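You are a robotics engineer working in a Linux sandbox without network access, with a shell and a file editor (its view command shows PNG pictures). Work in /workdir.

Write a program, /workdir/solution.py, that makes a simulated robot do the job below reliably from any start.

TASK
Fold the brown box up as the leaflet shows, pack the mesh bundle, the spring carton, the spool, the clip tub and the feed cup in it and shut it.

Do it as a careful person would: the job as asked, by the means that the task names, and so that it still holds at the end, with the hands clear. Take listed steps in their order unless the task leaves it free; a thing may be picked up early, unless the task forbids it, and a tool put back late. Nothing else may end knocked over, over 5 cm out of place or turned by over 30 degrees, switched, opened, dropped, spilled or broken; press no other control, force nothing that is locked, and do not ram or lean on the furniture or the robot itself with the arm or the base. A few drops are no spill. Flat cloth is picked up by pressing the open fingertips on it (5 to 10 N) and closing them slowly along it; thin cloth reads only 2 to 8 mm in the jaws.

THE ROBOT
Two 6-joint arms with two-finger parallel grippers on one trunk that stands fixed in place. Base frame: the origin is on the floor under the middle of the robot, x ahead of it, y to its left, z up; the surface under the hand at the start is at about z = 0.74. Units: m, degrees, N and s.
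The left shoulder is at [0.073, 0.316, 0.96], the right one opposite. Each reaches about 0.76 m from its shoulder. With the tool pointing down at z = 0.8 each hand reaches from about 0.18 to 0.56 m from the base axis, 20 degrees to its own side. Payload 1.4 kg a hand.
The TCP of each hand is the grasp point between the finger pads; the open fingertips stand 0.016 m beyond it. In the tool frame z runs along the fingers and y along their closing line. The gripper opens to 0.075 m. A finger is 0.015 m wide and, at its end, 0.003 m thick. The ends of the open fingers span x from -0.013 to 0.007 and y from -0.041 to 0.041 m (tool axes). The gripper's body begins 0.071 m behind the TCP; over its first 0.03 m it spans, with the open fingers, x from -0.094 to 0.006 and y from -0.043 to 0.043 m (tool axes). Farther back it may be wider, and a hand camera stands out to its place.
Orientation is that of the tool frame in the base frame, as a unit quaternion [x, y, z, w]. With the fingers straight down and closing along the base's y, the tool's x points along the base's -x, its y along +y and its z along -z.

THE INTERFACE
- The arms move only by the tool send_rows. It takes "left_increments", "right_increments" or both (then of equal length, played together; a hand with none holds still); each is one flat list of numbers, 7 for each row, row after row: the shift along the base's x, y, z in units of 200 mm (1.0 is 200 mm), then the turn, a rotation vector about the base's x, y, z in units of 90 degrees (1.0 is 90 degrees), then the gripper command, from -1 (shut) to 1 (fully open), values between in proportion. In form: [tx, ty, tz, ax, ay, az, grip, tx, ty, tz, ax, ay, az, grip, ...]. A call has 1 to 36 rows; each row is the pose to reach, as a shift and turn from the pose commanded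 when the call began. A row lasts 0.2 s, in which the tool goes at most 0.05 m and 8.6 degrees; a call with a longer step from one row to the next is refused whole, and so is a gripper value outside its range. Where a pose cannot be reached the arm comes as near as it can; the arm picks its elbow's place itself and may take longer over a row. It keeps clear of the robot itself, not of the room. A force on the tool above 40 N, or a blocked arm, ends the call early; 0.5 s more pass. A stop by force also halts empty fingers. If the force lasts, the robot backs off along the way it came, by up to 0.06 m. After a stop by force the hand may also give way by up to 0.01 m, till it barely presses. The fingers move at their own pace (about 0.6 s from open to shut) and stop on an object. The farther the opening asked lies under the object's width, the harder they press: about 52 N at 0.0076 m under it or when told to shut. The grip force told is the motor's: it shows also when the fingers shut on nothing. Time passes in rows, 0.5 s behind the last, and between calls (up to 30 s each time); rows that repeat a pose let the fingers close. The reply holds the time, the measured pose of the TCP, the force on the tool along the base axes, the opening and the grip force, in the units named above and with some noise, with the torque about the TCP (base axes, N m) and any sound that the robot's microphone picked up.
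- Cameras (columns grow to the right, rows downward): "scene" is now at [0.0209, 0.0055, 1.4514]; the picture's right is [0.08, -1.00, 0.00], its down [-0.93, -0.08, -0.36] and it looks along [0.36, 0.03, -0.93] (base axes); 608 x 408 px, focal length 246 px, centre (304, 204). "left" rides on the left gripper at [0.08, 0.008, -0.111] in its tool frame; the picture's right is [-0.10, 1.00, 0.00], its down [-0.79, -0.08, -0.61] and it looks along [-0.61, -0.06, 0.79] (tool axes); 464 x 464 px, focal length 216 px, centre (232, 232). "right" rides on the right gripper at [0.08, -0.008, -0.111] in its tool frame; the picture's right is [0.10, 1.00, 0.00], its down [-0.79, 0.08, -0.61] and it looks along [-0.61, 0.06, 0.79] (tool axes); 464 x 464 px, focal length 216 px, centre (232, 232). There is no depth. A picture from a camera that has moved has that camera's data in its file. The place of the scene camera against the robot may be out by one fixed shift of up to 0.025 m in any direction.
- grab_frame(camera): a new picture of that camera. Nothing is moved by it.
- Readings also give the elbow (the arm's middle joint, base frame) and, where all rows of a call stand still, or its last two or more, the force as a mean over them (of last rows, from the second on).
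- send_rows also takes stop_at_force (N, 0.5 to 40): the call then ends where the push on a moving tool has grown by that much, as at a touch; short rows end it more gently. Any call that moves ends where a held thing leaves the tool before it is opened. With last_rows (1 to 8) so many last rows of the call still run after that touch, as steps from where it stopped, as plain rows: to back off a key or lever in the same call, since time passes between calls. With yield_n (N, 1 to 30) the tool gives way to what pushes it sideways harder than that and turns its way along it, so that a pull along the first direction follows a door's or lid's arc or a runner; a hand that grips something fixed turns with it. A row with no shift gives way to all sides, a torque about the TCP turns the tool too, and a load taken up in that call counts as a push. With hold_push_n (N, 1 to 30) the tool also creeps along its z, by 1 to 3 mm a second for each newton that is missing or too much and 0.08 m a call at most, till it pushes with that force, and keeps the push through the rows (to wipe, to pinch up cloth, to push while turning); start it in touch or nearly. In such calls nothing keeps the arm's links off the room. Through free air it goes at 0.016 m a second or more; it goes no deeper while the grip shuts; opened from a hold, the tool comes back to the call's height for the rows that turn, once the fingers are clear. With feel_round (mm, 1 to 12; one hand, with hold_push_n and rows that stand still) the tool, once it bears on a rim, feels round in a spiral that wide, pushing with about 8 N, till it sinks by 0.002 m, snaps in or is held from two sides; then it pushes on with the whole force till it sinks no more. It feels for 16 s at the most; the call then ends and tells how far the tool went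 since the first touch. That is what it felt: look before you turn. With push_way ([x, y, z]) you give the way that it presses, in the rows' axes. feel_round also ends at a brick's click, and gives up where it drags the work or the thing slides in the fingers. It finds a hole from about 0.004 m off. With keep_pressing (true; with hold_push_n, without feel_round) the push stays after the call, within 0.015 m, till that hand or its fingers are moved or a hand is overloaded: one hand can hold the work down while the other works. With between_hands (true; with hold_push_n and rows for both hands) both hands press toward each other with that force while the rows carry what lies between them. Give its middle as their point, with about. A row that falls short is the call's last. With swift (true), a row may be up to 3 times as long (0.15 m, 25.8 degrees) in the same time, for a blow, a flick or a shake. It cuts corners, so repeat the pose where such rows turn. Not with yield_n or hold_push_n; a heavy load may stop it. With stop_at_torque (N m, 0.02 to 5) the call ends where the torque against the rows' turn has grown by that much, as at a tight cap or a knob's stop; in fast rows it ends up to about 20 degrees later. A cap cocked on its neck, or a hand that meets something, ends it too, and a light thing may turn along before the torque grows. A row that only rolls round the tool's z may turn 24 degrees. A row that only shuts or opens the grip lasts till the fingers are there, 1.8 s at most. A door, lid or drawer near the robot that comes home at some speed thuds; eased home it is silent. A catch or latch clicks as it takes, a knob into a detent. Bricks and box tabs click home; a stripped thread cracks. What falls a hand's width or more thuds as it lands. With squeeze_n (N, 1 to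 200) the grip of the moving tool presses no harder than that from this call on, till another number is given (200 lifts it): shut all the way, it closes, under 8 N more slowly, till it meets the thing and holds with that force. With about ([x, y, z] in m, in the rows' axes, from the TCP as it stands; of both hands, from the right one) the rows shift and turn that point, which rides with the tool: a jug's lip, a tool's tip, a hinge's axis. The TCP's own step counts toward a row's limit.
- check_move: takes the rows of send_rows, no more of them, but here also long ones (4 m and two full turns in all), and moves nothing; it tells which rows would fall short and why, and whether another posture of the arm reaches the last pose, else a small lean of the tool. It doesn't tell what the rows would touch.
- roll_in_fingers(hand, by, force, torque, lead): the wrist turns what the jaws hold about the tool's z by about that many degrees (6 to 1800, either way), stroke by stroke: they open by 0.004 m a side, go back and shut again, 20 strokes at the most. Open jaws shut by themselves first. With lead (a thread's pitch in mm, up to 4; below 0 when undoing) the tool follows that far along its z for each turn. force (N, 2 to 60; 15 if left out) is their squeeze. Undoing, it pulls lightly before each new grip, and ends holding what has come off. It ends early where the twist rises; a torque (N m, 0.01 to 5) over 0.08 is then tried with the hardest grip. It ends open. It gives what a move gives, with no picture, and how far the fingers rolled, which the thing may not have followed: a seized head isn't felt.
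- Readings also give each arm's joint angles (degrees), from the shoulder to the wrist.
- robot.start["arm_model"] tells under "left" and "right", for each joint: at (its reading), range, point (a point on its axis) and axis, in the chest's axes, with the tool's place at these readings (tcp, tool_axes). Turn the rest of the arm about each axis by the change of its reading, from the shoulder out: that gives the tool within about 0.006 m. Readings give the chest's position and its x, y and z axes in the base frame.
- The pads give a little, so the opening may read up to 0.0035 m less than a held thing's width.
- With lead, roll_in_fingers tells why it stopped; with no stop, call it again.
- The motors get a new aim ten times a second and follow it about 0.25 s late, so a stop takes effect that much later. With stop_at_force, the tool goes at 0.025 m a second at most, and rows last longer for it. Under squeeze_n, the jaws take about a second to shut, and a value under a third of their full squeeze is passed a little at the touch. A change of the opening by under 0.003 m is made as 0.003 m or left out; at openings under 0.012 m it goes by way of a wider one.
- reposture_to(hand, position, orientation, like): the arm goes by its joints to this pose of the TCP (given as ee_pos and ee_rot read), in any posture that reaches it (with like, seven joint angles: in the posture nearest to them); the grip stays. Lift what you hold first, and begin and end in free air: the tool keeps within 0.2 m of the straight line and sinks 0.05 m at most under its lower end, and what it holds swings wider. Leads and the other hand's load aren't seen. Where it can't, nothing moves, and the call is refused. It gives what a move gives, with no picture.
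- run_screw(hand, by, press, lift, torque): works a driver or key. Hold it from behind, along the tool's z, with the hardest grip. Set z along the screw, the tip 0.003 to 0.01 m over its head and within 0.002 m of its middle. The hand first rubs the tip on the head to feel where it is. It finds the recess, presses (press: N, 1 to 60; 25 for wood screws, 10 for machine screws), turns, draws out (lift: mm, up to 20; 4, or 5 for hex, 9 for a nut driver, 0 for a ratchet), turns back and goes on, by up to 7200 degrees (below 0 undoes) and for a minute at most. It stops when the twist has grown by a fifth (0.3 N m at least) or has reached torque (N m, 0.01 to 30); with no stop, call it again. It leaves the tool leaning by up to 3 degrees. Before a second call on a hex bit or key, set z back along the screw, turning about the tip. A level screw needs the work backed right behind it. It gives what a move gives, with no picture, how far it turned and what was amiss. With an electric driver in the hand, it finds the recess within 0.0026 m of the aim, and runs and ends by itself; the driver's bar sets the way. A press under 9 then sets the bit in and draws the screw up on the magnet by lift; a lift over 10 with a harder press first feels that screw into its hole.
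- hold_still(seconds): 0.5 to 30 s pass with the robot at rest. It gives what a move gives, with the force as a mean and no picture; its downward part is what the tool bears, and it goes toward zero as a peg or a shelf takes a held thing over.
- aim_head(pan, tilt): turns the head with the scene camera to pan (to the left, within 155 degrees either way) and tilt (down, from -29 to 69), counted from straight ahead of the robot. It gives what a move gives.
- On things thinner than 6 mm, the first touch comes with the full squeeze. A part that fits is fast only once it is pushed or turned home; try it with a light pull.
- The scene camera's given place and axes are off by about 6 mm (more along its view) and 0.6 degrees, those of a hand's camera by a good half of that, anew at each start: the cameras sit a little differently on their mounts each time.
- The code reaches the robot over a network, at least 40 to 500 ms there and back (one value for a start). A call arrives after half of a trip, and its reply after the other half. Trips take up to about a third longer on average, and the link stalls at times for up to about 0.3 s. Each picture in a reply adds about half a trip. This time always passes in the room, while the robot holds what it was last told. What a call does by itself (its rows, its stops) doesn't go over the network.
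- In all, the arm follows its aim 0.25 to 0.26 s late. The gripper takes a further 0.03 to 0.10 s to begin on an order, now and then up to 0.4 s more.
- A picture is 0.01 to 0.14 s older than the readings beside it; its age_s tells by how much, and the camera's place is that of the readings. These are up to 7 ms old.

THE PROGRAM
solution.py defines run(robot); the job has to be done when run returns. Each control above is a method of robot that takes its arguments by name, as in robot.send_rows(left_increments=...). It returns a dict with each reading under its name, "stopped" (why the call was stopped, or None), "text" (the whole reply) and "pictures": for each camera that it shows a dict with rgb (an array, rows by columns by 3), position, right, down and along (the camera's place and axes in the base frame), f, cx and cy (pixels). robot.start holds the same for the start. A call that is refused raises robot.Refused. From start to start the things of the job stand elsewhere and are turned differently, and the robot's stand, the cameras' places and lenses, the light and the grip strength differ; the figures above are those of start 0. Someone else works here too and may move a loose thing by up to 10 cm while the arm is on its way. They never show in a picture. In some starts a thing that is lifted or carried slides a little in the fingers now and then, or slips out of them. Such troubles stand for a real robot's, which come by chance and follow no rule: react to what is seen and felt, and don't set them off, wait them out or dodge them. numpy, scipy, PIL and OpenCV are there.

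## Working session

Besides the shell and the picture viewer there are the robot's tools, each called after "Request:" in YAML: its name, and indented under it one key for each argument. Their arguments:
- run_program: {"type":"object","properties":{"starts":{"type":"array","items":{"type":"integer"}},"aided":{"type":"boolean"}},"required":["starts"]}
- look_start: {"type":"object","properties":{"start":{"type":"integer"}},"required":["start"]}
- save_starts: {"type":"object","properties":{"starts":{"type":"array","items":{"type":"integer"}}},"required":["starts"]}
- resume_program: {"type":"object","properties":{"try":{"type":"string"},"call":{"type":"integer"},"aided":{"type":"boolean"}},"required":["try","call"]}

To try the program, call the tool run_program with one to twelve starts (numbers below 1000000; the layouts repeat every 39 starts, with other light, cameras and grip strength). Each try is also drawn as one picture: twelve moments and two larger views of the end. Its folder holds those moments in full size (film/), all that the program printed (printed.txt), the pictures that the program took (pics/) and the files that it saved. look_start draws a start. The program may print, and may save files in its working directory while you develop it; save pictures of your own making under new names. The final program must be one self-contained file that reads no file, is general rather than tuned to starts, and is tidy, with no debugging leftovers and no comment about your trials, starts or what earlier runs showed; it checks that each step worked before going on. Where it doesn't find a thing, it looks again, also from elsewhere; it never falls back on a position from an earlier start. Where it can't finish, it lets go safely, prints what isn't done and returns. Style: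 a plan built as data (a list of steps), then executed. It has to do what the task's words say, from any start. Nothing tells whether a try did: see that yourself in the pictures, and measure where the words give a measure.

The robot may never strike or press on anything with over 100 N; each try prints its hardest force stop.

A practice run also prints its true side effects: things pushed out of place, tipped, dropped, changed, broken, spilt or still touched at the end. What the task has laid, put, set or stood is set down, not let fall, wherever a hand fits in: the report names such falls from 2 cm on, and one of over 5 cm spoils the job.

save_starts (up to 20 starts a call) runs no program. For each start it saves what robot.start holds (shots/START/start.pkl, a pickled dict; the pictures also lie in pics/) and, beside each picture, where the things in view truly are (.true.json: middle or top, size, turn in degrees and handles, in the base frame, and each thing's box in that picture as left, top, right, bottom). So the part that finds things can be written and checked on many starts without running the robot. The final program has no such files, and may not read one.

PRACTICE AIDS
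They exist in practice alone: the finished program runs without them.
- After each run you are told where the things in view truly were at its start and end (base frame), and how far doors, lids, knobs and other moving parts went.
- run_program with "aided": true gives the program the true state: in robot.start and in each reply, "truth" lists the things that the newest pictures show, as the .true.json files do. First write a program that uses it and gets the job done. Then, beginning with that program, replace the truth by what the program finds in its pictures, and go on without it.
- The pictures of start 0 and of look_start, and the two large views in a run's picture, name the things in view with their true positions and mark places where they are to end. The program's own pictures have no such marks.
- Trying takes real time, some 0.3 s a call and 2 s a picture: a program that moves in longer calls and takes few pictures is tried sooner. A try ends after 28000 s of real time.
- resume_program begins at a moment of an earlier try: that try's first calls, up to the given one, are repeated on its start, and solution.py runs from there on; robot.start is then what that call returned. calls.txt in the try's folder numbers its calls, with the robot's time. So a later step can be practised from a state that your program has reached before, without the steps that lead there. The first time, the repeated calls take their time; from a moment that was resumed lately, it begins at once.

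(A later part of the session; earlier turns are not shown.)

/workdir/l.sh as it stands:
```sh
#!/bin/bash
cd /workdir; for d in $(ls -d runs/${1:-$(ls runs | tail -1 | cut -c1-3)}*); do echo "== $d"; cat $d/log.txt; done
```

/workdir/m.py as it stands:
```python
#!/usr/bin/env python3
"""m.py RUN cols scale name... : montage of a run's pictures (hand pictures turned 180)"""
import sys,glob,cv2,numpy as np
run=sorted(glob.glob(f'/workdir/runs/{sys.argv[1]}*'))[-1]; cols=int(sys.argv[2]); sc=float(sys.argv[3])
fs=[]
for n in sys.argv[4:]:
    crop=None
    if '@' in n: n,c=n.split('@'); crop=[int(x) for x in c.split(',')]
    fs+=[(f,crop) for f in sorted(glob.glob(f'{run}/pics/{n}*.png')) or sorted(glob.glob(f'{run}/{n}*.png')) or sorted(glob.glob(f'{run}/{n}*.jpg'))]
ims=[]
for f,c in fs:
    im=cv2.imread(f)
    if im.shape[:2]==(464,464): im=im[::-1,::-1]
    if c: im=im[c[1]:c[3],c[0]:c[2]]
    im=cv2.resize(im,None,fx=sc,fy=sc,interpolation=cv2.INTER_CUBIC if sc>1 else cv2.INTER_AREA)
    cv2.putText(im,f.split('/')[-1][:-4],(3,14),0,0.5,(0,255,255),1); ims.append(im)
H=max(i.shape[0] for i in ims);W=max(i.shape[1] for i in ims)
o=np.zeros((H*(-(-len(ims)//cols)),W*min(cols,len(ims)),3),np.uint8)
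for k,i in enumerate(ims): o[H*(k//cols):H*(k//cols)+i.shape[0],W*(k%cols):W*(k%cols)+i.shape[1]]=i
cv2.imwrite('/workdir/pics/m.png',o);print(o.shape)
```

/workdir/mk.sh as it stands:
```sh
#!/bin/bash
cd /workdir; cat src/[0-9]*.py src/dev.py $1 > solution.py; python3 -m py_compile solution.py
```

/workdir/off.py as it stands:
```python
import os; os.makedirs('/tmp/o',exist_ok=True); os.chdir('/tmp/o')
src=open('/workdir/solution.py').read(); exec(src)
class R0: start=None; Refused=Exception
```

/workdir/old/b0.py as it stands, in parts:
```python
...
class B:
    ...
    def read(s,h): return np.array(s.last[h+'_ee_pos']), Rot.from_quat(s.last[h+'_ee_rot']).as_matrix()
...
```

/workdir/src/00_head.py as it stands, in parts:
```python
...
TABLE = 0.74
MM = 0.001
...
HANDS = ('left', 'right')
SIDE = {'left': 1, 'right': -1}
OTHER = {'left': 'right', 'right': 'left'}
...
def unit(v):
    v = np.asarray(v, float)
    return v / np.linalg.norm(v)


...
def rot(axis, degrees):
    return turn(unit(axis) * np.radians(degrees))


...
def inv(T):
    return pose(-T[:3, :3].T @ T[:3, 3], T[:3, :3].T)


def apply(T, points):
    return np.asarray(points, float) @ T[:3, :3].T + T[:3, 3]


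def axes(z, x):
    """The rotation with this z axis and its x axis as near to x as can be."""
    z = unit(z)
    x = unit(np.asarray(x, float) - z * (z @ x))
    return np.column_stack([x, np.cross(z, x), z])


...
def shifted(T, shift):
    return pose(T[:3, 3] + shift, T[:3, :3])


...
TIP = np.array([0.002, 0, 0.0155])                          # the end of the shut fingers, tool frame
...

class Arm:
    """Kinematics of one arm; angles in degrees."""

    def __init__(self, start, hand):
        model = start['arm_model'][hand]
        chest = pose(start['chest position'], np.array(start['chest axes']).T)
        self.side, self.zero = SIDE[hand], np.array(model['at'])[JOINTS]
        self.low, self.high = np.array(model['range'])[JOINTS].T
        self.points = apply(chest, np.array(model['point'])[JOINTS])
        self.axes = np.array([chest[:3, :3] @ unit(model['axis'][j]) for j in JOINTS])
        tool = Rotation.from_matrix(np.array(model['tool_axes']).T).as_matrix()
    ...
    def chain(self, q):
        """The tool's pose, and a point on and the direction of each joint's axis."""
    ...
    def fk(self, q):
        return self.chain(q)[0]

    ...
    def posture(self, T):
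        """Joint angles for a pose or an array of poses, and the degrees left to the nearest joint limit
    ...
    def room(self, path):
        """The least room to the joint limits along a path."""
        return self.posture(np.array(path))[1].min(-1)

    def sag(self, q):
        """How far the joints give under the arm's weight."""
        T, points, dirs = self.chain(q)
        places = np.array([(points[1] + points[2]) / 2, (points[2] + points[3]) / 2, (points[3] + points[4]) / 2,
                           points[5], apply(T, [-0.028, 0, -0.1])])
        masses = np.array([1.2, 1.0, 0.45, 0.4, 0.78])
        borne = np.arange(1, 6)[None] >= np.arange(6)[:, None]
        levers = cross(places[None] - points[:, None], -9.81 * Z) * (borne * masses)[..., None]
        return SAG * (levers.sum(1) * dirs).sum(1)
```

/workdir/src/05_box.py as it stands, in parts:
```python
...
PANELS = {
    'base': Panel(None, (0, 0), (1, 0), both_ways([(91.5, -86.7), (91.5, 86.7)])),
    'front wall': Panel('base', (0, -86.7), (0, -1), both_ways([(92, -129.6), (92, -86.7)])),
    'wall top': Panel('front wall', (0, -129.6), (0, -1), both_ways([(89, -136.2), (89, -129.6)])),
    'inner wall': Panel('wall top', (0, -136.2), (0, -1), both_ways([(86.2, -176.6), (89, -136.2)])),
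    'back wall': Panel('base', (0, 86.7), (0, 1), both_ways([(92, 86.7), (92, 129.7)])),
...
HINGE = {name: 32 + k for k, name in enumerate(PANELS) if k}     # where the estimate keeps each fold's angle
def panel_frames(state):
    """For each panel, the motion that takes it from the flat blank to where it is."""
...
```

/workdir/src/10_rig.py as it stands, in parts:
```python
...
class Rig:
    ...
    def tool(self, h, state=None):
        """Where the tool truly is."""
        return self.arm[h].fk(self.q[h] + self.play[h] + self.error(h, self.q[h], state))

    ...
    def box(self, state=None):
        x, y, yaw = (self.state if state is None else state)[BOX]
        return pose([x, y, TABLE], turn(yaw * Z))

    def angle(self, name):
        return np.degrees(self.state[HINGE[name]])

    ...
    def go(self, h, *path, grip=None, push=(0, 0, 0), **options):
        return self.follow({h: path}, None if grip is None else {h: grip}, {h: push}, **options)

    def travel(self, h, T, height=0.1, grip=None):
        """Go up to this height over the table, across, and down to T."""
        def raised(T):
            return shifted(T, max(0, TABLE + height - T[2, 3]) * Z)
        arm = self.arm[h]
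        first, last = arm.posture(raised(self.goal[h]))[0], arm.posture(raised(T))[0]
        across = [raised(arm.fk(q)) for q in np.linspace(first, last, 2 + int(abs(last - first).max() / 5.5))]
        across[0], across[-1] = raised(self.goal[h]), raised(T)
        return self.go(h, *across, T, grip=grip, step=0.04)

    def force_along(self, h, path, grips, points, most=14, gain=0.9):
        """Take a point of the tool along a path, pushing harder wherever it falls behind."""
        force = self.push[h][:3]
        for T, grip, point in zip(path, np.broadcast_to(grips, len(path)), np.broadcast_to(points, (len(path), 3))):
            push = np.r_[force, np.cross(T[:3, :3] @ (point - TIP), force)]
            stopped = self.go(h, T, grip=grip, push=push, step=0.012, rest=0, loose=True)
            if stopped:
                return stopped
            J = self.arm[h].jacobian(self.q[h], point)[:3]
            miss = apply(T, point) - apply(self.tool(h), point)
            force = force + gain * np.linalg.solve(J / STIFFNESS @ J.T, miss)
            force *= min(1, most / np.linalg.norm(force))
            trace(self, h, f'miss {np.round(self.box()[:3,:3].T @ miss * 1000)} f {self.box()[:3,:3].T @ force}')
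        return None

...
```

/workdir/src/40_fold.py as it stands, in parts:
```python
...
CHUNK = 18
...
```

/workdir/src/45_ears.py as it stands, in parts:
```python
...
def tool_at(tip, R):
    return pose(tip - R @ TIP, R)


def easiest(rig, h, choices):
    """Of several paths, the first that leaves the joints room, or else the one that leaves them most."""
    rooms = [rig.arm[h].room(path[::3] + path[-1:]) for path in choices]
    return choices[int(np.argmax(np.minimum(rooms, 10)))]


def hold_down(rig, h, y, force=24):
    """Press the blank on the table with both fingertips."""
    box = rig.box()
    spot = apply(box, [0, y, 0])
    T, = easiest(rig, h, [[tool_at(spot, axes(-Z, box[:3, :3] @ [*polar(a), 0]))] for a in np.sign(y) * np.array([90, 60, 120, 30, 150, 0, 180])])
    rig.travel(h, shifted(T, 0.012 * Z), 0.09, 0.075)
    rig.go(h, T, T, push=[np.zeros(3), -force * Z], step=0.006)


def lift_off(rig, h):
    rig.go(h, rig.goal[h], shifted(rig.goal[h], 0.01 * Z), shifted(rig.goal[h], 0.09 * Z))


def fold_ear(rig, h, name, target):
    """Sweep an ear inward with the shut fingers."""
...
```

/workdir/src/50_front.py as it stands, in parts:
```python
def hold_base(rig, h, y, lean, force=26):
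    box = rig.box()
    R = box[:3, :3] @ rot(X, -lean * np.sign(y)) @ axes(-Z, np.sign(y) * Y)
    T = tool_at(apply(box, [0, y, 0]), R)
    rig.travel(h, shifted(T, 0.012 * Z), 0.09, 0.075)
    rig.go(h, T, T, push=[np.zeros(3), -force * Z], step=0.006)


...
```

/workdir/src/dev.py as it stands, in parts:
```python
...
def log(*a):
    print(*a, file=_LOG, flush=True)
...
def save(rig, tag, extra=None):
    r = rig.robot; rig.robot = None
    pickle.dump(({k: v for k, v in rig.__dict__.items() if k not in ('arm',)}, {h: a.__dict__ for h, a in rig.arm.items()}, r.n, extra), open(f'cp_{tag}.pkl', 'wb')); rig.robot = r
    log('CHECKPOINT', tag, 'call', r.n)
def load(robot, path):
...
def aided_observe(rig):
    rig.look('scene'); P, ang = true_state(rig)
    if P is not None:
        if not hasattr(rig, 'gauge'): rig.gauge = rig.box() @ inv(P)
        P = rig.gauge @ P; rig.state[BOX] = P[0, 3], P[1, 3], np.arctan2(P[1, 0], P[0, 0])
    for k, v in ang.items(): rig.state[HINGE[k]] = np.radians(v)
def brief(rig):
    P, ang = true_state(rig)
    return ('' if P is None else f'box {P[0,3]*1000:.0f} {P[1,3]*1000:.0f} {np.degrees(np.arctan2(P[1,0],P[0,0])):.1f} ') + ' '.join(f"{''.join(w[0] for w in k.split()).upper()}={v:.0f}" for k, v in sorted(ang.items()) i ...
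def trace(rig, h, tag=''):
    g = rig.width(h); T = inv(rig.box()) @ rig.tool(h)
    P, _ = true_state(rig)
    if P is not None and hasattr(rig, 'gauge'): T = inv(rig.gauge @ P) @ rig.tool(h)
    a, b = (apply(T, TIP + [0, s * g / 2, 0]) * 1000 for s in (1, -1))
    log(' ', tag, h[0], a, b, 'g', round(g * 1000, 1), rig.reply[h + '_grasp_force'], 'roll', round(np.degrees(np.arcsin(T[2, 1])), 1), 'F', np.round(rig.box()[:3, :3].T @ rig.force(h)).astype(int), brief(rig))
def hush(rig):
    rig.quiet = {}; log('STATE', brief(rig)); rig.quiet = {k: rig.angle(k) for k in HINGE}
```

View /workdir/pics/m.png

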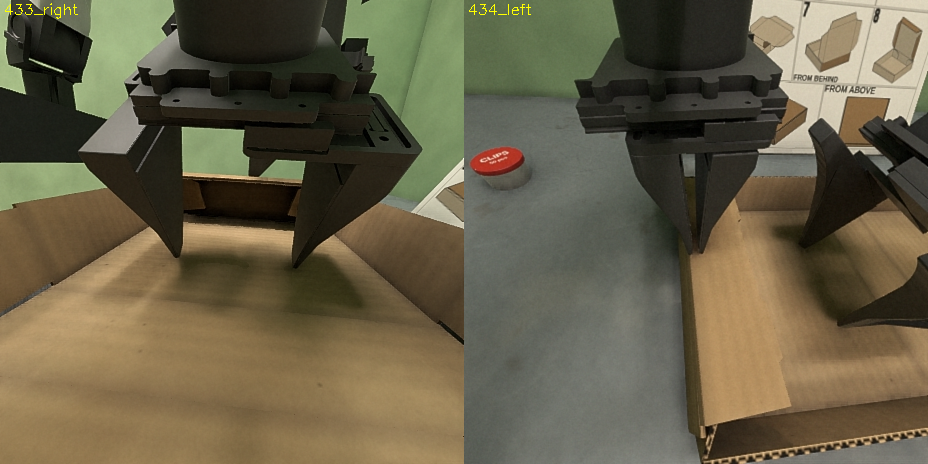

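```bash
cd /workdir
cat > e.py <<'EOF'
def push_over(rig, h, name, target, most, radius=0.034):
    panel, state, path = PANELS[name], rig.state.copy(), []
    spot = panel.crease * [1, 1, 0] + radius * panel.out - 0.001 * Z
    out, axis = rig.box()[:3, :3] @ panel.out, rig.box()[:3, :3] @ panel.axis
    tips = []
    for fold in np.r_[np.arange(rig.angle(name) - 12, 120, 12), np.arange(120, target, 4), [target] * 4]:
        state[HINGE[name]] = np.radians(fold)
        tips.append(apply(panel_frames(state)[name], spot))
    path = easiest(rig, h, [[tool_at(tip, rot(axis, lean) @ axes(-Z, way * axis)) for tip in tips] for lean in (-15, -8, 0) for way in (1, -1)])
    rig.travel(h, path[0], 0.085, 0.0)
    rig.force_along(h, path[1:], 0.0, TIP, most)
    rig.go(h, path[-8], path[3], path[0], shifted(path[0], 0.06 * Z), step=0.01)

def run(robot):
    rig = load(robot,'041*/cp_leftside.pkl'); aided_observe(rig); hush(rig)
    hold_base(rig, 'right', 0.06, 35); aided_observe(rig)
    push_over(rig, 'left', 'left side', 160, 26); aided_observe(rig); log(brief(rig))
EOF
./mk.sh e.py
```

```text
(no output)
```

Request:
resume_program:
  try: "041_start25"
  call: 207
  aided: true

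```text
start 25: the program ran to its end; ended at 417 s after 26 calls; force stops 0; side effects: spares is still touched; picture: runs/058_start25/film.png
truly, at the start (base frame, m): brown box middle [0.378, 0.141, 0.741], turned -178.0 degrees; mesh bundle middle [0.301, 0.398, 0.75], turned -98.0 degrees; brown box inside top [0.379, 0.139, 0.743], turned -178.0 degrees; spring carton middle [0.365, -0.343, 0.753], turned -99.0 degrees; spool middle [0.402, 0.428, 0.752], turned 62.0 degrees; clip tub middle [0.54, 0.387, 0.754], turned -44.0 degrees; feed cup middle [0.518, -0.258, 0.755], turned 28.0 degrees; brown box wall top middle [0.375, 0.274, 0.741], turned to -0.0 degrees (shut 90.0, open 0.0); brown box inner wall middle [0.374, 0.299, 0.741], turned to 0.0 degrees (shut 90.0, open 0.0); brown box front wall middle [0.376, 0.249, 0.741], turned to -0.0 degrees (shut 90.0, open 0.0); brown box right front ear middle [0.263, 0.248, 0.741], turned to -0.0 degrees (shut 90.0, open 0.0); brown box right side middle [0.265, 0.138, 0.741], turned to 0.0 degrees (shut 90.0, open 0.0); brown box left front ear middle [0.488, 0.254, 0.741], turned to -0.0 degrees (shut 90.0, open 0.0); brown box left side middle [0.492, 0.144, 0.741], turned to 0.0 degrees (shut 90.0, open 0.0); brown box lid flap middle [0.387, -0.169, 0.741], turned to 0.0 degrees (shut 90.0, open 0.0); brown box back wall middle [0.381, 0.033, 0.741], turned to -0.0 degrees (shut 90.0, open 0.0)
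truly, at the end (base frame, m): brown box middle [0.399, 0.142, 0.741], turned -179.0 degrees; mesh bundle middle [0.301, 0.398, 0.75], turned -98.0 degrees; brown box inside top [0.399, 0.14, 0.743], turned -179.0 degrees; spool middle [0.402, 0.428, 0.752], turned 62.0 degrees; clip tub middle [0.54, 0.387, 0.754], turned -44.0 degrees; feed cup middle [0.518, -0.258, 0.755], turned 28.0 degrees; brown box back wall middle [0.4, 0.034, 0.741], turned to 0.2 degrees (shut 90.0, open 0.0); brown box left side middle [0.493, 0.143, 0.763], turned to 83.3 degrees (shut 90.0, open 0.0); brown box right back ear middle [0.302, 0.033, 0.762], turned to -0.4 degrees (shut 90.0, open 0.0); brown box left back ear middle [0.497, 0.035, 0.762], turned to -6.7 degrees (shut 90.0, open 0.0); brown box right side middle [0.301, 0.141, 0.762], turned to 73.0 degrees (shut 90.0, open 0.0); brown box left front ear middle [0.495, 0.253, 0.762], turned to -6.7 degrees (shut 90.0, open 0.0); brown box lid middle [0.401, -0.069, 0.742], turned to -0.2 degrees (shut 90.0, open 0.0); brown box right lid wing middle [0.309, -0.073, 0.757], turned to 74.9 degrees (shut 90.0, open 0.0); brown box front wall middle [0.398, 0.25, 0.742], turned to 0.1 degrees (shut 90.0, open 0.0); brown box left lid wing middle [0.504, -0.071, 0.742], turned to 0.3 degrees (shut 90.0, open 0.0)
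truly, parts that move: brown box wall top turns from 90 (shut) to 0 (open) degrees: -0 at the start, -0.1 to -0 on the way, -0.1 at the end; brown box inner wall turns from 90 (shut) to 0 (open) degrees: 0 at the start, 0 to 0 on the way, -0 at the end; brown box front wall turns from 90 (shut) to 0 (open) degrees: -0 at the start, -0 to 0.3 on the way, 0.1 at the end; brown box right front ear turns from 90 (shut) to 0 (open) degrees: -0 at the start, -0.5 to -0 on the way, -0.5 at the end; brown box right side turns from 90 (shut) to 0 (open) degrees: 0 at the start, 0 to 133.3 on the way, 73 at the end; brown box left front ear turns from 90 (shut) to 0 (open) degrees: -0 at the start, -21.5 to 0.1 on the way, -6.7 at the end; brown box left side turns from 90 (shut) to 0 (open) degrees: 0 at the start, 0 to 144.1 on the way, 83.3 at the end; brown box lid flap turns from 90 (shut) to 0 (open) degrees: 0 at the start, 0 to 170.8 on the way, 89.7 at the end
```

```bash
cd /workdir; ./l.sh | sed 's/ l \[[^]]*\] / /; s/g 0.0 .\{3,4\} //'
```

```text
== runs/058_start25
STATE box 399 141 -179.9 LF=90 RLW=75 RS=73
  miss [ 2. -1. 10.] f [ 0.5 -0.7  3. ] [-107.8    1.4   22.3] roll 8.9 F [-11   2  -2] box 399 142 -179.3 LS=72
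  miss [ 4. -1. -0.] f [ 0.9 -0.9  3.1] [-103.4    1.1   34.9] roll 8.2 F [-9  1 -1] box 399 142 -179.3 LS=77
  miss [ 5. -1. -0.] f [ 1.5 -1.1  3.2] [-97.3   1.1  36.1] roll 7.9 F [-11   2  -1] box 399 142 -179.3 LS=85
  miss [ 6. -1. -1.] f [ 2.1 -1.1  3.1] [-90.7   0.7  35.8] roll 8.2 F [-4  0 -1] box 399 142 -179.3 LS=94
  miss [ 6. -1. -2.] f [ 2.7 -1.1  2.6] [-84.3   0.9  35.3] roll 7.8 F [-1  0  0] box 399 142 -179.3 LS=103
  miss [ 4. -1. -3.] f [ 3.1 -1.   1.9] [-80.8   0.7  34.8] roll 8.1 F [-8  2  0] box 399 142 -179.3 LS=109
  miss [ 2. -0. -2.] f [ 3.2 -1.   1.5] [-76.3   0.5  32.7] roll 8.7 F [-8  0  1] box 399 142 -179.3 LS=116
  miss [ 1. -1. -1.] f [ 3.3 -1.   1.1] [-73.3   0.6  31.3] roll 8.8 F [-10   1   0] box 399 142 -179.3 LS=121
  miss [ 1. -1. -2.] f [ 3.3 -1.   0.6] [-71.3   0.7  30.2] roll 9.1 F [-7  0  1] box 399 142 -179.3 LS=125
  miss [-1. -1. -1.] f [ 3.2 -1.1  0.4] [-68.1   0.5  27.7] roll 9.1 F [-8  0  2] box 399 142 -179.3 LS=131
  miss [-1. -1. -1.] f [ 3.1 -1.1  0.1] [-66.5   0.6  26.2] roll 9.3 F [-7  0  2] box 399 142 -179.3 LS=134
  miss [ 1. -1. -3.] f [ 3.1 -1.1 -0.7] [-66.4   0.7  26.1] roll 9.0 F [-8  0  2] box 399 142 -179.3 LS=135
  miss [ 2. -1. -4.] f [ 3.2 -0.9 -1.8] [-65.8   0.6  25.2] roll 9.0 F [-8  1  4] box 399 142 -179.3 LBE=-3 LFE=-3 LS=136
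  miss [ 2. -1. -5.] f [ 3.3 -0.7 -3.3] [-64.9   0.6  24.3] roll 8.9 F [-7  0  6] box 399 142 -179.3 LBE=-5 LFE=-5 LS=137
  miss [ 3. -0. -6.] f [ 3.4 -0.3 -5.2] [-64.2   0.4  23.6] roll 8.6 F [-2 -2  7] box 399 142 -179.3 LBE=-8 LFE=-8 LS=138
  miss [ 3. -0. -7.] f [ 3.5  0.1 -7.5] [-63.3   0.2  22.4] roll 8.5 F [-5  0  9] box 399 142 -179.3 LBE=-12 LFE=-12 LS=140
  miss [ 3. -1. -6.] f [ 3.6  0.5 -9.5] [-62.9   0.6  21.8] roll 8.6 F [ 0 -3 10] box 399 142 -179.3 LBE=-16 LFE=-16 LS=142
  miss [ 1. -0. -5.] f [  3.6   0.8 -11.3] [-61.7   0.3  20.8] roll 8.7 F [-1 -2 12] box 399 142 -179.3 LBE=-18 LFE=-18 LS=143
  miss [ 1. -0. -5.] f [  3.6   1.1 -13. ] [-61.6   0.3  20.4] roll 8.7 F [-3 -3 13] box 399 142 -179.3 LBE=-22 LFE=-22 LS=144
box 399 142 -179.3 LBE=-7 LFE=-7 LS=83
```

```bash
cd /workdir
cat >> src/45_ears.py <<'EOF'


def push_over(rig, h, name, target, most, radius=0.035):
    panel, state = PANELS[name], rig.state.copy()
    spot = panel.crease * [1, 1, 0] + radius * panel.out - 0.001 * Z - 0.02 * Y
    axis, tips = rig.box()[:3, :3] @ panel.axis, []
    for fold in np.r_[np.arange(rig.angle(name) - 14, 124, 14), 130, 138]:
        state[HINGE[name]] = np.radians(fold)
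        frame = panel_frames(state)[name]
        tips.append(apply(frame, spot))
    path = easiest(rig, h, [[tool_at(tip, rot(axis, lean) @ axes(-Z, way * axis)) for tip in tips] for lean in (-15, -8, 0) for way in (1, -1)])
    rig.travel(h, path[0], 0.085, 0.0)
    rig.force_along(h, path[1:], 0.0, TIP)
    state[HINGE[name]] = np.radians(target)
    frame = panel_frames(state)[name]
    for force in (10, 15, most):
        rig.go(h, tool_at(apply(frame, spot), path[0][:3, :3]), push=force * unit(frame[:3, 2] - 2 * Z), step=0.01, rest=2); trace(rig, h, 'over')
    rig.go(h, path[-1], *path[-3::-2], path[0], shifted(path[0], 0.06 * Z), step=0.012)
EOF
cat > e.py <<'EOF'
def run(robot):
    global CHUNK
    rig = load(robot,'041*/cp_leftside.pkl'); aided_observe(rig); hush(rig)
    hold_base(rig, 'right', 0.05, 35); aided_observe(rig)
    for n in ('left side', 'right side'):
        push_over(rig, 'left', n, 148, 20); aided_observe(rig); log(brief(rig))
    for n in ('left front ear', 'right front ear'):
        fold_ear(rig, 'left', n, 138); aided_observe(rig); log(brief(rig))
    lift_off(rig, 'right'); rig.go('right', shifted(rig.goal['right'], [0, -0.1, 0.03]))
    save(rig, 'ears'); hush(rig)
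EOF
./mk.sh e.py
```

```text
(no output)
```

Request:
resume_program:
  try: "041_start25"
  call: 207
  aided: true

```text
start 25: the program ran to its end; ended at 427 s after 33 calls; force stops 0; side effects: spares is still touched; picture: runs/059_start25/film.png
truly, at the start (base frame, m): brown box middle [0.378, 0.141, 0.741], turned -178.0 degrees; mesh bundle middle [0.301, 0.398, 0.75], turned -98.0 degrees; brown box inside top [0.379, 0.139, 0.743], turned -178.0 degrees; spring carton middle [0.365, -0.343, 0.753], turned -99.0 degrees; spool middle [0.402, 0.428, 0.752], turned 62.0 degrees; clip tub middle [0.54, 0.387, 0.754], turned -44.0 degrees; feed cup middle [0.518, -0.258, 0.755], turned 28.0 degrees; brown box wall top middle [0.375, 0.274, 0.741], turned to -0.0 degrees (shut 90.0, open 0.0); brown box inner wall middle [0.374, 0.299, 0.741], turned to 0.0 degrees (shut 90.0, open 0.0); brown box front wall middle [0.376, 0.249, 0.741], turned to -0.0 degrees (shut 90.0, open 0.0); brown box right front ear middle [0.263, 0.248, 0.741], turned to -0.0 degrees (shut 90.0, open 0.0); brown box right side middle [0.265, 0.138, 0.741], turned to 0.0 degrees (shut 90.0, open 0.0); brown box left front ear middle [0.488, 0.254, 0.741], turned to -0.0 degrees (shut 90.0, open 0.0); brown box left side middle [0.492, 0.144, 0.741], turned to 0.0 degrees (shut 90.0, open 0.0); brown box lid flap middle [0.387, -0.169, 0.741], turned to 0.0 degrees (shut 90.0, open 0.0); brown box back wall middle [0.381, 0.033, 0.741], turned to -0.0 degrees (shut 90.0, open 0.0)
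truly, at the end (base frame, m): brown box middle [0.399, 0.142, 0.741], turned -179.0 degrees; mesh bundle middle [0.301, 0.398, 0.75], turned -98.0 degrees; brown box inside top [0.399, 0.14, 0.743], turned -179.0 degrees; spool middle [0.402, 0.428, 0.752], turned 62.0 degrees; clip tub middle [0.54, 0.387, 0.754], turned -44.0 degrees; brown box back wall middle [0.399, 0.034, 0.742], turned to 0.2 degrees (shut 90.0, open 0.0); brown box left side middle [0.493, 0.143, 0.763], turned to 83.0 degrees (shut 90.0, open 0.0); brown box right back ear middle [0.302, 0.033, 0.762], turned to -0.4 degrees (shut 90.0, open 0.0); brown box right side middle [0.301, 0.141, 0.762], turned to 73.0 degrees (shut 90.0, open 0.0); brown box left back ear middle [0.498, 0.035, 0.762], turned to -10.4 degrees (shut 90.0, open 0.0); brown box lid middle [0.4, -0.069, 0.742], turned to -0.3 degrees (shut 90.0, open 0.0); brown box front wall middle [0.398, 0.25, 0.742], turned to 0.1 degrees (shut 90.0, open 0.0); brown box left front ear middle [0.497, 0.253, 0.762], turned to -10.4 degrees (shut 90.0, open 0.0); brown box right lid wing middle [0.309, -0.073, 0.758], turned to 74.9 degrees (shut 90.0, open 0.0); brown box wall top middle [0.397, 0.275, 0.742], turned to -0.1 degrees (shut 90.0, open 0.0); brown box right front ear middle [0.3, 0.251, 0.762], turned to -0.4 degrees (shut 90.0, open 0.0)
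truly, parts that move: brown box wall top turns from 90 (shut) to 0 (open) degrees: -0 at the start, -0.1 to -0 on the way, -0.1 at the end; brown box inner wall turns from 90 (shut) to 0 (open) degrees: 0 at the start, 0 to 0 on the way, -0 at the end; brown box front wall turns from 90 (shut) to 0 (open) degrees: -0 at the start, -0 to 0.2 on the way, 0.1 at the end; brown box right front ear turns from 90 (shut) to 0 (open) degrees: -0 at the start, -0.5 to -0 on the way, -0.4 at the end; brown box right side turns from 90 (shut) to 0 (open) degrees: 0 at the start, 0 to 73 on the way, 73 at the end; brown box left front ear turns from 90 (shut) to 0 (open) degrees: -0 at the start, -26.2 to 0.1 on the way, -10.4 at the end; brown box left side turns from 90 (shut) to 0 (open) degrees: 0 at the start, 0 to 145.9 on the way, 83 at the end; brown box lid flap turns from 90 (shut) to 0 (open) degrees: 0 at the start, 0 to 89.7 on the way, 89.7 at the end
```

```bash
cd /workdir; ./l.sh | sed 's/ l \[[^]]*\] / /; s/g 0.0 .\{3,4\} //'
```

```text
== runs/059_start25
STATE box 399 141 -179.9 LF=90 RLW=75 RS=73
  miss [ 1. -1. 11.] f [ 0.5 -0.7  3.2] [-107.8  -18.7   22.6] roll 8.9 F [-9  1 -2] box 399 141 -179.5 LS=72
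  miss [ 5. -2. -0.] f [ 1.  -0.9  3.3] [-102.8  -18.1   36.4] roll 8.2 F [-8  1 -2] box 399 141 -179.5 LS=77
  miss [ 7. -1. -1.] f [ 1.7 -1.1  3.2] [-96.4 -18.3  37.6] roll 7.7 F [-8  2 -1] box 399 141 -179.5 LS=86
  miss [ 7. -1. -3.] f [ 2.4 -1.   2.6] [-88.4 -18.7  38. ] roll 7.6 F [-10   1  -2] box 399 141 -179.5 LS=97
  miss [ 7. -1. -6.] f [ 2.9 -0.8  1. ] [-77.7 -18.7  35.6] roll 7.6 F [-9  1  0] box 399 141 -179.5 LS=113
  miss [ 2. -1. -3.] f [ 3.  -0.8  0.1] [-68.8 -18.8  29.9] roll 8.9 F [-6  0  1] box 399 141 -179.5 LS=129
  over [-68.7 -18.6  20.5] roll 8.1 F [-4  0  8] box 399 141 -179.5 LBE=-6 LFE=-6 LS=138
  over [-66.9 -18.9  18. ] roll 8.2 F [-6  0 13] box 399 141 -179.5 LBE=-17 LFE=-17 LS=142
  over [-64.5 -19.2  15.7] roll 8.4 F [-3  0 16] box 399 141 -179.5 LBE=-26 LFE=-26 LS=146
box 399 141 -179.5 LBE=-10 LFE=-10 LS=83
   ! 224 send_rows ['the right forearm leant on something, up to 16 N', 'stopped in row 15 (right hand): the arm was blocked (forearm on the other arm); the commanded pose is now the measured one'] | stopped in row 15 (right hand): the arm 
   ! 225 send_rows ['left hand out of reach, approached as far as the arm can: row 1 (row 1: the arm would meet the other arm; short by 0.009 m and 6.0 degrees)'] | None
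   ! 226 send_rows ['left hand out of reach, approached as far as the arm can: row 1 (row 1: the arm would meet the other arm; short by 0.007 m and 5.0 degrees)'] | None
  over [-128.7   27.3   98.9] roll -9.3 F [ 6 -2 -1] box 399 142 -179.5 LBE=-10 LFE=-10 LS=83
   ! 227 send_rows ['left hand out of reach, approached as far as the arm can: row 1 (row 1: the arm would meet the other arm; short by 0.006 m and 5.0 degrees)'] | None
  over [-128.7   27.3   98.9] roll -9.3 F [ 5 -1 -1] box 399 142 -179.5 LBE=-10 LFE=-10 LS=83
   ! 228 send_rows ['left hand out of reach, approached as far as the arm can: row 1 (row 1: the arm would meet the other arm; short by 0.007 m and 5.0 degrees)'] | None
  over [-128.8   27.4   99.2] roll -9.3 F [ 6 -1 -2] box 399 142 -179.5 LBE=-10 LFE=-10 LS=83
   ! 229 send_rows ['left hand out of reach, approached as far as the arm can: row 1 (row 1: the arm would meet the other arm; short by 0.008 m and 6.0 degrees)'] | None
box 399 142 -179.4 LBE=-10 LFE=-10 LS=83
   ! 231 send_rows ['left hand out of reach, approached as far as the arm can: row 2 (row 2: the arm would meet the other arm; short by 0.021 m and 5.0 degrees)'] | None
   ! 232 send_rows ['left hand out of reach, approached as far as the arm can: row 1 (row 1: the arm would meet the other arm; short by 0.012 m and 3.0 degrees)'] | None
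  ear [-128.5   27.8  100.4] roll -9.2 F [ 4 -1 -1] box 399 142 -179.4 LBE=-10 LFE=-10 LS=83
   ! 233 send_rows ['left hand out of reach, approached as far as the arm can: row 1 (row 1: the arm would meet the other arm; short by 0.025 m and 7.0 degrees)'] | None
box 399 142 -179.4 LBE=-10 LFE=-10 LS=83
   ! 235 send_rows ['left hand out of reach, approached as far as the arm can: row 2 (row 2: the arm would meet the other arm; short by 0.018 m and 3.0 degrees)'] | None
   ! 236 send_rows ['left hand out of reach, approached as far as the arm can: row 1 (row 1: the arm would meet the other arm; short by 0.011 m and 2.0 degrees)'] | None
  ear [-128.5   27.8  100.4] roll -9.2 F [ 4 -1  0] box 399 142 -179.4 LBE=-10 LFE=-10 LS=83
   ! 237 send_rows ['left hand out of reach, approached as far as the arm can: row 1 (row 1: the arm would meet the other arm; short by 0.027 m and 5.0 degrees)'] | None
box 399 142 -179.4 LBE=-10 LFE=-10 LS=83
   ! 239 send_rows ['right hand out of reach, approached as far as the arm can: row 1 (row 1: the arm would meet the other arm; short by 0.011 m and 2.0 degrees)'] | None
   ! 240 send_rows ['right hand out of reach, approached as far as the arm can: row 1 (row 1: the arm would meet the other arm; short by 0.029 m and 1.0 degrees)'] | None
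CHECKPOINT ears call 240
STATE box 399 142 -179.4 LBE=-10 LFE=-10 LS=83 LF=90 RLW=75 RS=73
```

```bash
cd /workdir; cat > /tmp/t.py <<'EOF'
exec(open('/workdir/off.py').read())
rig=load(R0,'059*/cp_ears.pkl')
for h in HANDS:
    T,p,d=rig.arm[h].chain(rig.q[h]); print(h, rig.q[h]); print(p*1000); print(inv(rig.box())@T)
EOF
python3 /tmp/t.py; ./m.py 059 2 1 film/08 film/11
```

```text
left [17.4 49.2 62.5 59.1 93.6 79.1]
[[  60.1  300.1  919.1]
 [  79.2  294.1  960. ]
 [ 270.   234.2 1132.4]
 [ 508.4  159.5 1097.6]
 [ 556.9  144.3 1030.8]
 [ 525.8  156.4  989.8]]
[[ 0.5  0.9 -0.2 -0.1]
 [ 0.9 -0.5 -0.   0. ]
 [-0.1 -0.1 -1.   0.1]
 [ 0.   0.   0.   1. ]]
right [ 45.6  49.9  86.6  16.2  68.3 -40.4]
[[  59.9 -299.9  919.1]
 [  73.8 -285.6  960. ]
 [ 215.1 -141.5 1130.1]
 [ 363.8   10.2  994. ]
 [ 412.2   59.5  946.4]
 [ 388.8   54.4  899.1]]
[[-0.   1.  -0.   0. ]
 [ 0.8  0.  -0.6  0. ]
 [-0.6 -0.  -0.8  0. ]
 [ 0.   0.   0.   1. ]]
(400, 1280, 3)
```

View /workdir/pics/m.png

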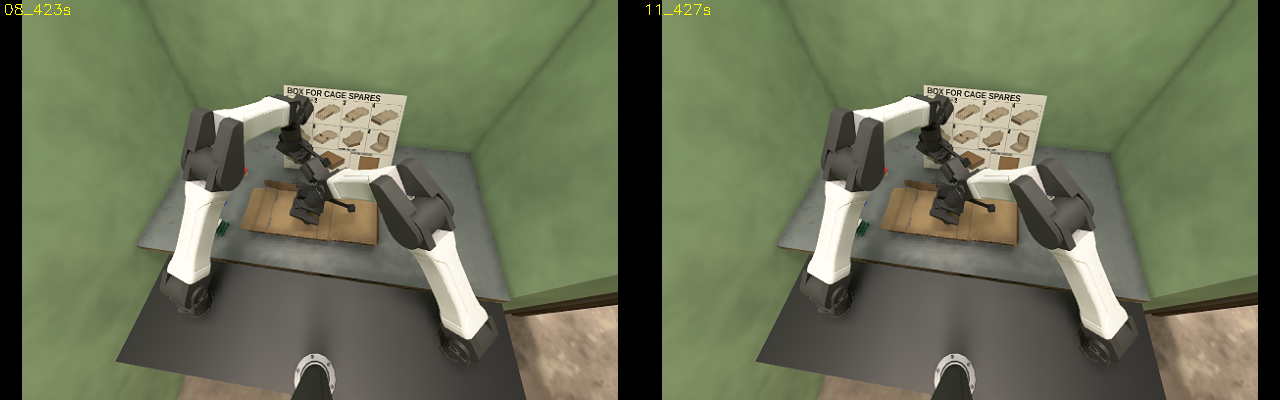

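```bash
cd /workdir; cat > /tmp/ed.py <<'EOF'
s=open('src/00_head.py').read()
s=s.replace('''

class Arm:''','''HAND_BALLS = MM * np.array([                                # the hand as balls: x, y, z, radius
    (0, 30, 0, 16), (0, -30, 0, 16), (-14, 36, -28, 24), (-14, -36, -28, 24), (-35, 38, -58, 30), (-35, -38, -58, 30),
    (-72, 25, -78, 34), (-72, -25, -78, 34), (-18, 25, -84, 34), (-18, -25, -84, 34), (-44, 0, -125, 40),
    (-44, 0, -166, 42), (25, 0, -135, 22), (82, 0, -118, 34)])


class Arm:''')
s=s.replace('''    def sag(self, q):''','''    def balls(self, T):
        """The hand and the arm as balls (x, y, z, radius) for a pose or an array of poses."""
        q = np.radians(self.posture(T)[0])
        ahead = np.stack([np.cos(q[..., 0]), -self.side * np.sin(q[..., 0]), 0 * q[..., 0]], -1)
        shoulder = self.points[0] + 0.02 * ahead + 0.0409 * Z
        elbow = shoulder + 0.264 * (np.sin(q[..., 1:2]) * ahead + np.cos(q[..., 1:2]) * Z)
        pitch = q[..., 1:4].sum(-1, keepdims=True) - np.pi / 2
        hand = np.swapaxes(T[..., :3, :3] @ HAND_BALLS[:, :3].T + T[..., :3, 3:], -1, -2)
        knuckle = hand[..., 11, :] - 0.0741 * (np.cos(pitch) * ahead - np.sin(pitch) * Z)
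        links = np.stack([a + t * (b - a) for a, b in ((shoulder, elbow), (elbow, knuckle)) for t in np.linspace(0.2, 1, 5)], -2)
        radii = np.r_[HAND_BALLS[:, 3], [0.05] * 4, 0.07, 0.06, [0.045] * 4]
        middles = np.concatenate([hand, links], -2)
        return np.concatenate([middles, np.broadcast_to(radii[:, None], middles.shape[:-1] + (1,))], -1)

    def sag(self, q):''')
open('src/00_head.py','w').write(s)
s=open('src/10_rig.py').read()
a=s.index('    def travel('); b=s.index('    def force_along')
s=s[:a]+'''    def gap(self, h, path, other=None):
        """The least distance between this arm on a path and the other arm."""
        mine = self.arm[h].balls(np.array(path)).reshape(-1, 1, 4)
        its = self.arm[OTHER[h]].balls(self.goal[OTHER[h]] if other is None else other)
        return (np.linalg.norm(mine[..., :3] - its[:, :3], axis=-1) - mine[..., 3] - its[:, 3]).min()

    def travel(self, h, T, height=0.1, grip=None):
        """Go up to this height over the table, across, round the other arm if need be, and down to T."""
        def raised(T):
            return shifted(T, max(0, TABLE + height - T[2, 3]) * Z)

        def sweep(A, B):
            first, last = arm.posture(A)[0], arm.posture(B)[0]
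            return [raised(arm.fk(q)) for q in np.linspace(first, last, 2 + int(abs(last - first).max() / 5.5))[1:-1]] + [B]

        arm, start, end, ways = self.arm[h], raised(self.goal[h]), raised(T), []
        for aside in (0, 0.06, 0.12, 0.2):
            stops = [start] + [shifted(A, aside * unit([-0.4, SIDE[h], 0])) for A in (start, end) if aside] + [end]
            way = [start] + [P for A, B in zip(stops, stops[1:]) for P in sweep(A, B)]
            ways.append((min(0.02, self.gap(h, way)), -aside, way))
        return self.go(h, *max(ways, key=lambda w: w[:2])[2], T, grip=grip, step=0.04)

'''+s[b:]
open('src/10_rig.py','w').write(s)
s=open('src/45_ears.py').read()
a=s.index('def easiest'); b=s.index('def hold_down')
s=s[:a]+'''def easiest(rig, h, choices):
    """Of several paths, the first that leaves room to the joint limits and the other arm, or else the roomiest."""
    rooms = [min(10, rig.arm[h].room(path), 500 * rig.gap(h, path)) for path in choices]
    log('    rooms', np.array(rooms))
    return choices[int(np.argmax(rooms))]


'''+s[b:]
open('src/45_ears.py','w').write(s)
EOF
python3 /tmp/ed.py; ./mk.sh e.py; cat > /tmp/t.py <<'EOF'
exec(open('/workdir/off.py').read())
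rig=load(R0,'059*/cp_ears.pkl')
print(rig.gap('left',[rig.tool('left')], rig.tool('right')))
print(rig.arm['left'].balls(rig.tool('left'))*1000)
rig=load(R0,'057*/cp_over.pkl'); print(rig.gap('left',[rig.tool('left')], rig.tool('right')))
EOF
python3 /tmp/t.py
```

```text
0.009252291750360818
[[ 503.6  128.2  851.1   16. ]
 [ 554.7   98.3  860.7   16. ]
 [ 500.   143.1  879.1   24. ]
 [ 561.3  107.1  890.6   24. ]
 [ 502.8  161.9  910.4   30. ]
 [ 567.5  124.   922.6   30. ]
 [ 528.1  187.3  936.    34. ]
 [ 570.7  162.3  944.    34. ]
 [ 500.6  140.4  936.2   34. ]
 [ 543.2  115.5  944.2   34. ]
 [ 526.8  150.   983.2   40. ]
 [ 519.   149.6 1023.4   42. ]
 [ 491.2   90.2  985.8   22. ]
 [ 466.6   41.   963.2   34. ]
 [ 117.1  281.4  994.5   50. ]
 [ 155.1  268.9 1029.    50. ]
 [ 193.1  256.5 1063.5   50. ]
 [ 231.1  244.  1098.    50. ]
 [ 269.1  231.5 1132.4   70. ]
 [ 316.5  216.  1125.2   60. ]
 [ 364.   200.4 1118.    45. ]
 [ 411.5  184.9 1110.8   45. ]
 [ 458.9  169.3 1103.6   45. ]
 [ 506.4  153.7 1096.3   45. ]]
0.020285210893312353
```

Request:
resume_program:
  try: "041_start25"
  call: 207
  aided: true

```text
start 25: the program ran to its end; ended at 458 s after 38 calls; force stops 0; side effects: none; picture: runs/060_start25/film.png
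truly, at the start (base frame, m): brown box middle [0.378, 0.141, 0.741], turned -178.0 degrees; mesh bundle middle [0.301, 0.398, 0.75], turned -98.0 degrees; brown box inside top [0.379, 0.139, 0.743], turned -178.0 degrees; spring carton middle [0.365, -0.343, 0.753], turned -99.0 degrees; spool middle [0.402, 0.428, 0.752], turned 62.0 degrees; clip tub middle [0.54, 0.387, 0.754], turned -44.0 degrees; feed cup middle [0.518, -0.258, 0.755], turned 28.0 degrees; brown box wall top middle [0.375, 0.274, 0.741], turned to -0.0 degrees (shut 90.0, open 0.0); brown box inner wall middle [0.374, 0.299, 0.741], turned to 0.0 degrees (shut 90.0, open 0.0); brown box front wall middle [0.376, 0.249, 0.741], turned to -0.0 degrees (shut 90.0, open 0.0); brown box right front ear middle [0.263, 0.248, 0.741], turned to -0.0 degrees (shut 90.0, open 0.0); brown box right side middle [0.265, 0.138, 0.741], turned to 0.0 degrees (shut 90.0, open 0.0); brown box left front ear middle [0.488, 0.254, 0.741], turned to -0.0 degrees (shut 90.0, open 0.0); brown box left side middle [0.492, 0.144, 0.741], turned to 0.0 degrees (shut 90.0, open 0.0); brown box lid flap middle [0.387, -0.169, 0.741], turned to 0.0 degrees (shut 90.0, open 0.0); brown box back wall middle [0.381, 0.033, 0.741], turned to -0.0 degrees (shut 90.0, open 0.0)
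truly, at the end (base frame, m): brown box middle [0.423, 0.122, 0.741], turned 166.0 degrees; mesh bundle middle [0.301, 0.398, 0.75], turned -98.0 degrees; brown box inside top [0.423, 0.12, 0.743], turned 166.0 degrees; spring carton middle [0.365, -0.343, 0.753], turned -99.0 degrees; spool middle [0.402, 0.428, 0.752], turned 62.0 degrees; clip tub middle [0.54, 0.387, 0.754], turned -44.0 degrees; feed cup middle [0.518, -0.258, 0.755], turned 28.0 degrees; brown box right front ear middle [0.354, 0.254, 0.761], turned to 0.3 degrees (shut 90.0, open 0.0); brown box back wall middle [0.396, 0.017, 0.742], turned to 0.0 degrees (shut 90.0, open 0.0); brown box right side middle [0.327, 0.147, 0.762], turned to 68.0 degrees (shut 90.0, open 0.0); brown box front wall middle [0.45, 0.227, 0.742], turned to 0.1 degrees (shut 90.0, open 0.0); brown box lid middle [0.371, -0.083, 0.742], turned to -0.0 degrees (shut 90.0, open 0.0); brown box wall top middle [0.456, 0.251, 0.742], turned to -0.1 degrees (shut 90.0, open 0.0); brown box left back ear middle [0.492, -0.006, 0.762], turned to -7.4 degrees (shut 90.0, open 0.0); brown box inner wall middle [0.462, 0.275, 0.742], turned to -0.0 degrees (shut 90.0, open 0.0); brown box right back ear middle [0.3, 0.042, 0.761], turned to -0.4 degrees (shut 90.0, open 0.0)
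truly, parts that move: brown box wall top turns from 90 (shut) to 0 (open) degrees: -0 at the start, -0.1 to -0 on the way, -0.1 at the end; brown box inner wall turns from 90 (shut) to 0 (open) degrees: 0 at the start, 0 to 0 on the way, -0 at the end; brown box front wall turns from 90 (shut) to 0 (open) degrees: -0 at the start, -0 to 0.2 on the way, 0.1 at the end; brown box right front ear turns from 90 (shut) to 0 (open) degrees: -0 at the start, -2.6 to 0.3 on the way, 0.3 at the end; brown box right side turns from 90 (shut) to 0 (open) degrees: 0 at the start, 0 to 110.5 on the way, 68 at the end; brown box left front ear turns from 90 (shut) to 0 (open) degrees: -0 at the start, -20.9 to 143.7 on the way, 75.1 at the end; brown box left side turns from 90 (shut) to 0 (open) degrees: 0 at the start, 0 to 144 on the way, 79.1 at the end; brown box lid flap turns from 90 (shut) to 0 (open) degrees: 0 at the start, 0 to 89.7 on the way, 89.7 at the end
```

```bash
cd /workdir; ./l.sh | sed 's/ l \[[^]]*\] / /; s/g 0.0 .\{3,4\} //' | cut -c1-200
```

```text
== runs/060_start25
STATE box 399 141 -179.9 LF=90 RLW=75 RS=73
   ! 210 send_rows ['stopped in row 13 (right hand): the arm was blocked (hand on something outside); the commanded pose is now the measured one'] | stopped in row 13 (right hand): the arm 
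    rooms [ -4.1 -36.4   3.1 -17.1  -3.8 -23.1]
  miss [ 3. -2. 11.] f [ 0.6 -0.8  3.3] [-109.   -18.    22.1] roll 9.4 F [-9  1 -1] box 399 142 -179.3 LS=70
  miss [ 6. -2. -0.] f [ 1.2 -1.1  3.5] [-104.1  -17.8   36.1] roll 8.3 F [-10   1  -1] box 399 142 -179.3 LS=76
  miss [ 6. -1. -1.] f [ 1.9 -1.2  3.5] [-96.1 -18.3  37.3] roll 8.4 F [-9  0  0] box 399 142 -179.3 LS=86
  miss [ 7. -0. -3.] f [ 2.6 -1.1  2.8] [-89.1 -18.8  38. ] roll 8.1 F [-10   1   0] box 398 142 -179.0 LS=96
  miss [ 6. -1. -5.] f [ 3.1 -0.9  1.3] [-78.3 -18.5  35.2] roll 8.5 F [-2  0  1] box 398 142 -178.9 LS=112
  miss [ 2. -0. -3.] f [ 3.2 -0.7  0.4] [-70.1 -18.8  29.7] roll 9.2 F [-8  1  2] box 398 142 -178.9 LS=127
  over [-69.8 -18.5  20.9] roll 8.4 F [-3 -1 10] box 398 142 -178.9 LBE=-4 LFE=-4 LS=136
  over [-69.2 -18.6  17.9] roll 8.4 F [-5  0 13] box 397 142 -178.9 LBE=-12 LFE=-12 LS=140
  over [-66.8 -18.9  15.6] roll 8.8 F [-4  0 16] box 397 142 -178.9 LBE=-21 LFE=-21 LS=144
box 397 142 -178.9 LBE=-8 LFE=-8 LS=82
    rooms [-12.8   0.6 -18.1   2.3 -24.   -4.5]
  miss [-2. -2.  8.] f [ 1.7 -3.1 11.3] [106.6 -18.2  25.9] roll -6.1 F [3 0 0] box 398 142 -178.9 LBE=-8 LFE=-8 LS=82 RS=76
  miss [2. 1. 3.] f [ 2.4 -3.3 13.4] [ 99.7 -18.7  33.2] roll -6.3 F [ 2  1 -1] box 402 142 179.6 LBE=-8 LFE=-8 LS=82 RS=84
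  miss [ 2.  1. -2.] f [ 2.2 -2.7 11.7] [ 94.8 -16.9  38. ] roll -6.7 F [ 3 -1  0] box 406 141 178.3 LBE=-8 LFE=-8 LS=82 RS=90
  miss [-1. -1. -2.] f [ 1.7 -2.4  9.4] [ 89.3 -15.7  36.4] roll -6.5 F [ 5 -1  1] box 406 141 178.1 LBE=-8 LFE=-8 LS=82 RS=98
  miss [-4. -1. -1.] f [ 0.9 -2.3  7.6] [ 85.6 -15.6  31.2] roll -5.4 F [6 0 3] box 407 141 177.9 LBE=-8 LFE=-8 LS=82 RS=106
  miss [-7. -1.  1.] f [ 0.1 -2.7  7.2] [ 84.9 -15.7  26.2] roll -5.0 F [ 6 -1  2] box 407 140 177.8 LBE=-8 LFE=-8 LS=82 RS=110
  over [ 93.6 -23.2   5.2] roll -2.9 F [3 0 4] box 410 140 176.7 LBE=-8 LFE=-8 LS=82 RS=101
  over [ 94.6 -26.9   0.8] roll -2.7 F [1 1 6] box 410 140 176.7 LBE=-8 LFE=-8 LS=82 RS=102
  over [ 94.7 -27.3   0.4] roll -2.7 F [2 3 9] box 410 140 176.7 LBE=-8 LFE=-8 LS=82 RS=102
box 412 139 175.6 LBE=-8 LFE=-8 LS=82
    rooms [ -0.8  -1.   -9.2 -27.9  -3.  -55.6  -3.2]
  ear [-71.4 -60.6  20.3] roll 0.8 F [ 5 -1  1] box 410 139 176.4 LBE=-8 LFE=144 LS=80
box 410 139 176.4 LBE=-8 LFE=75 LS=79
    rooms [ -4.7  -8.2   8.8 -31.9  10.  -61.1   8.2]
  ear [122.6 -91.6  28. ] roll 10.3 F [-1 -7  5] box 423 122 165.9 LBE=-7 LFE=75 LS=79 RFE=-3 RS=62
box 423 122 165.8 LBE=-7 LFE=75 LS=79 RS=68
CHECKPOINT ears call 245
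STATE box 423 122 165.7 LBE=-7 LFE=75 LS=79 LF=90 RLW=75 RS=68
```

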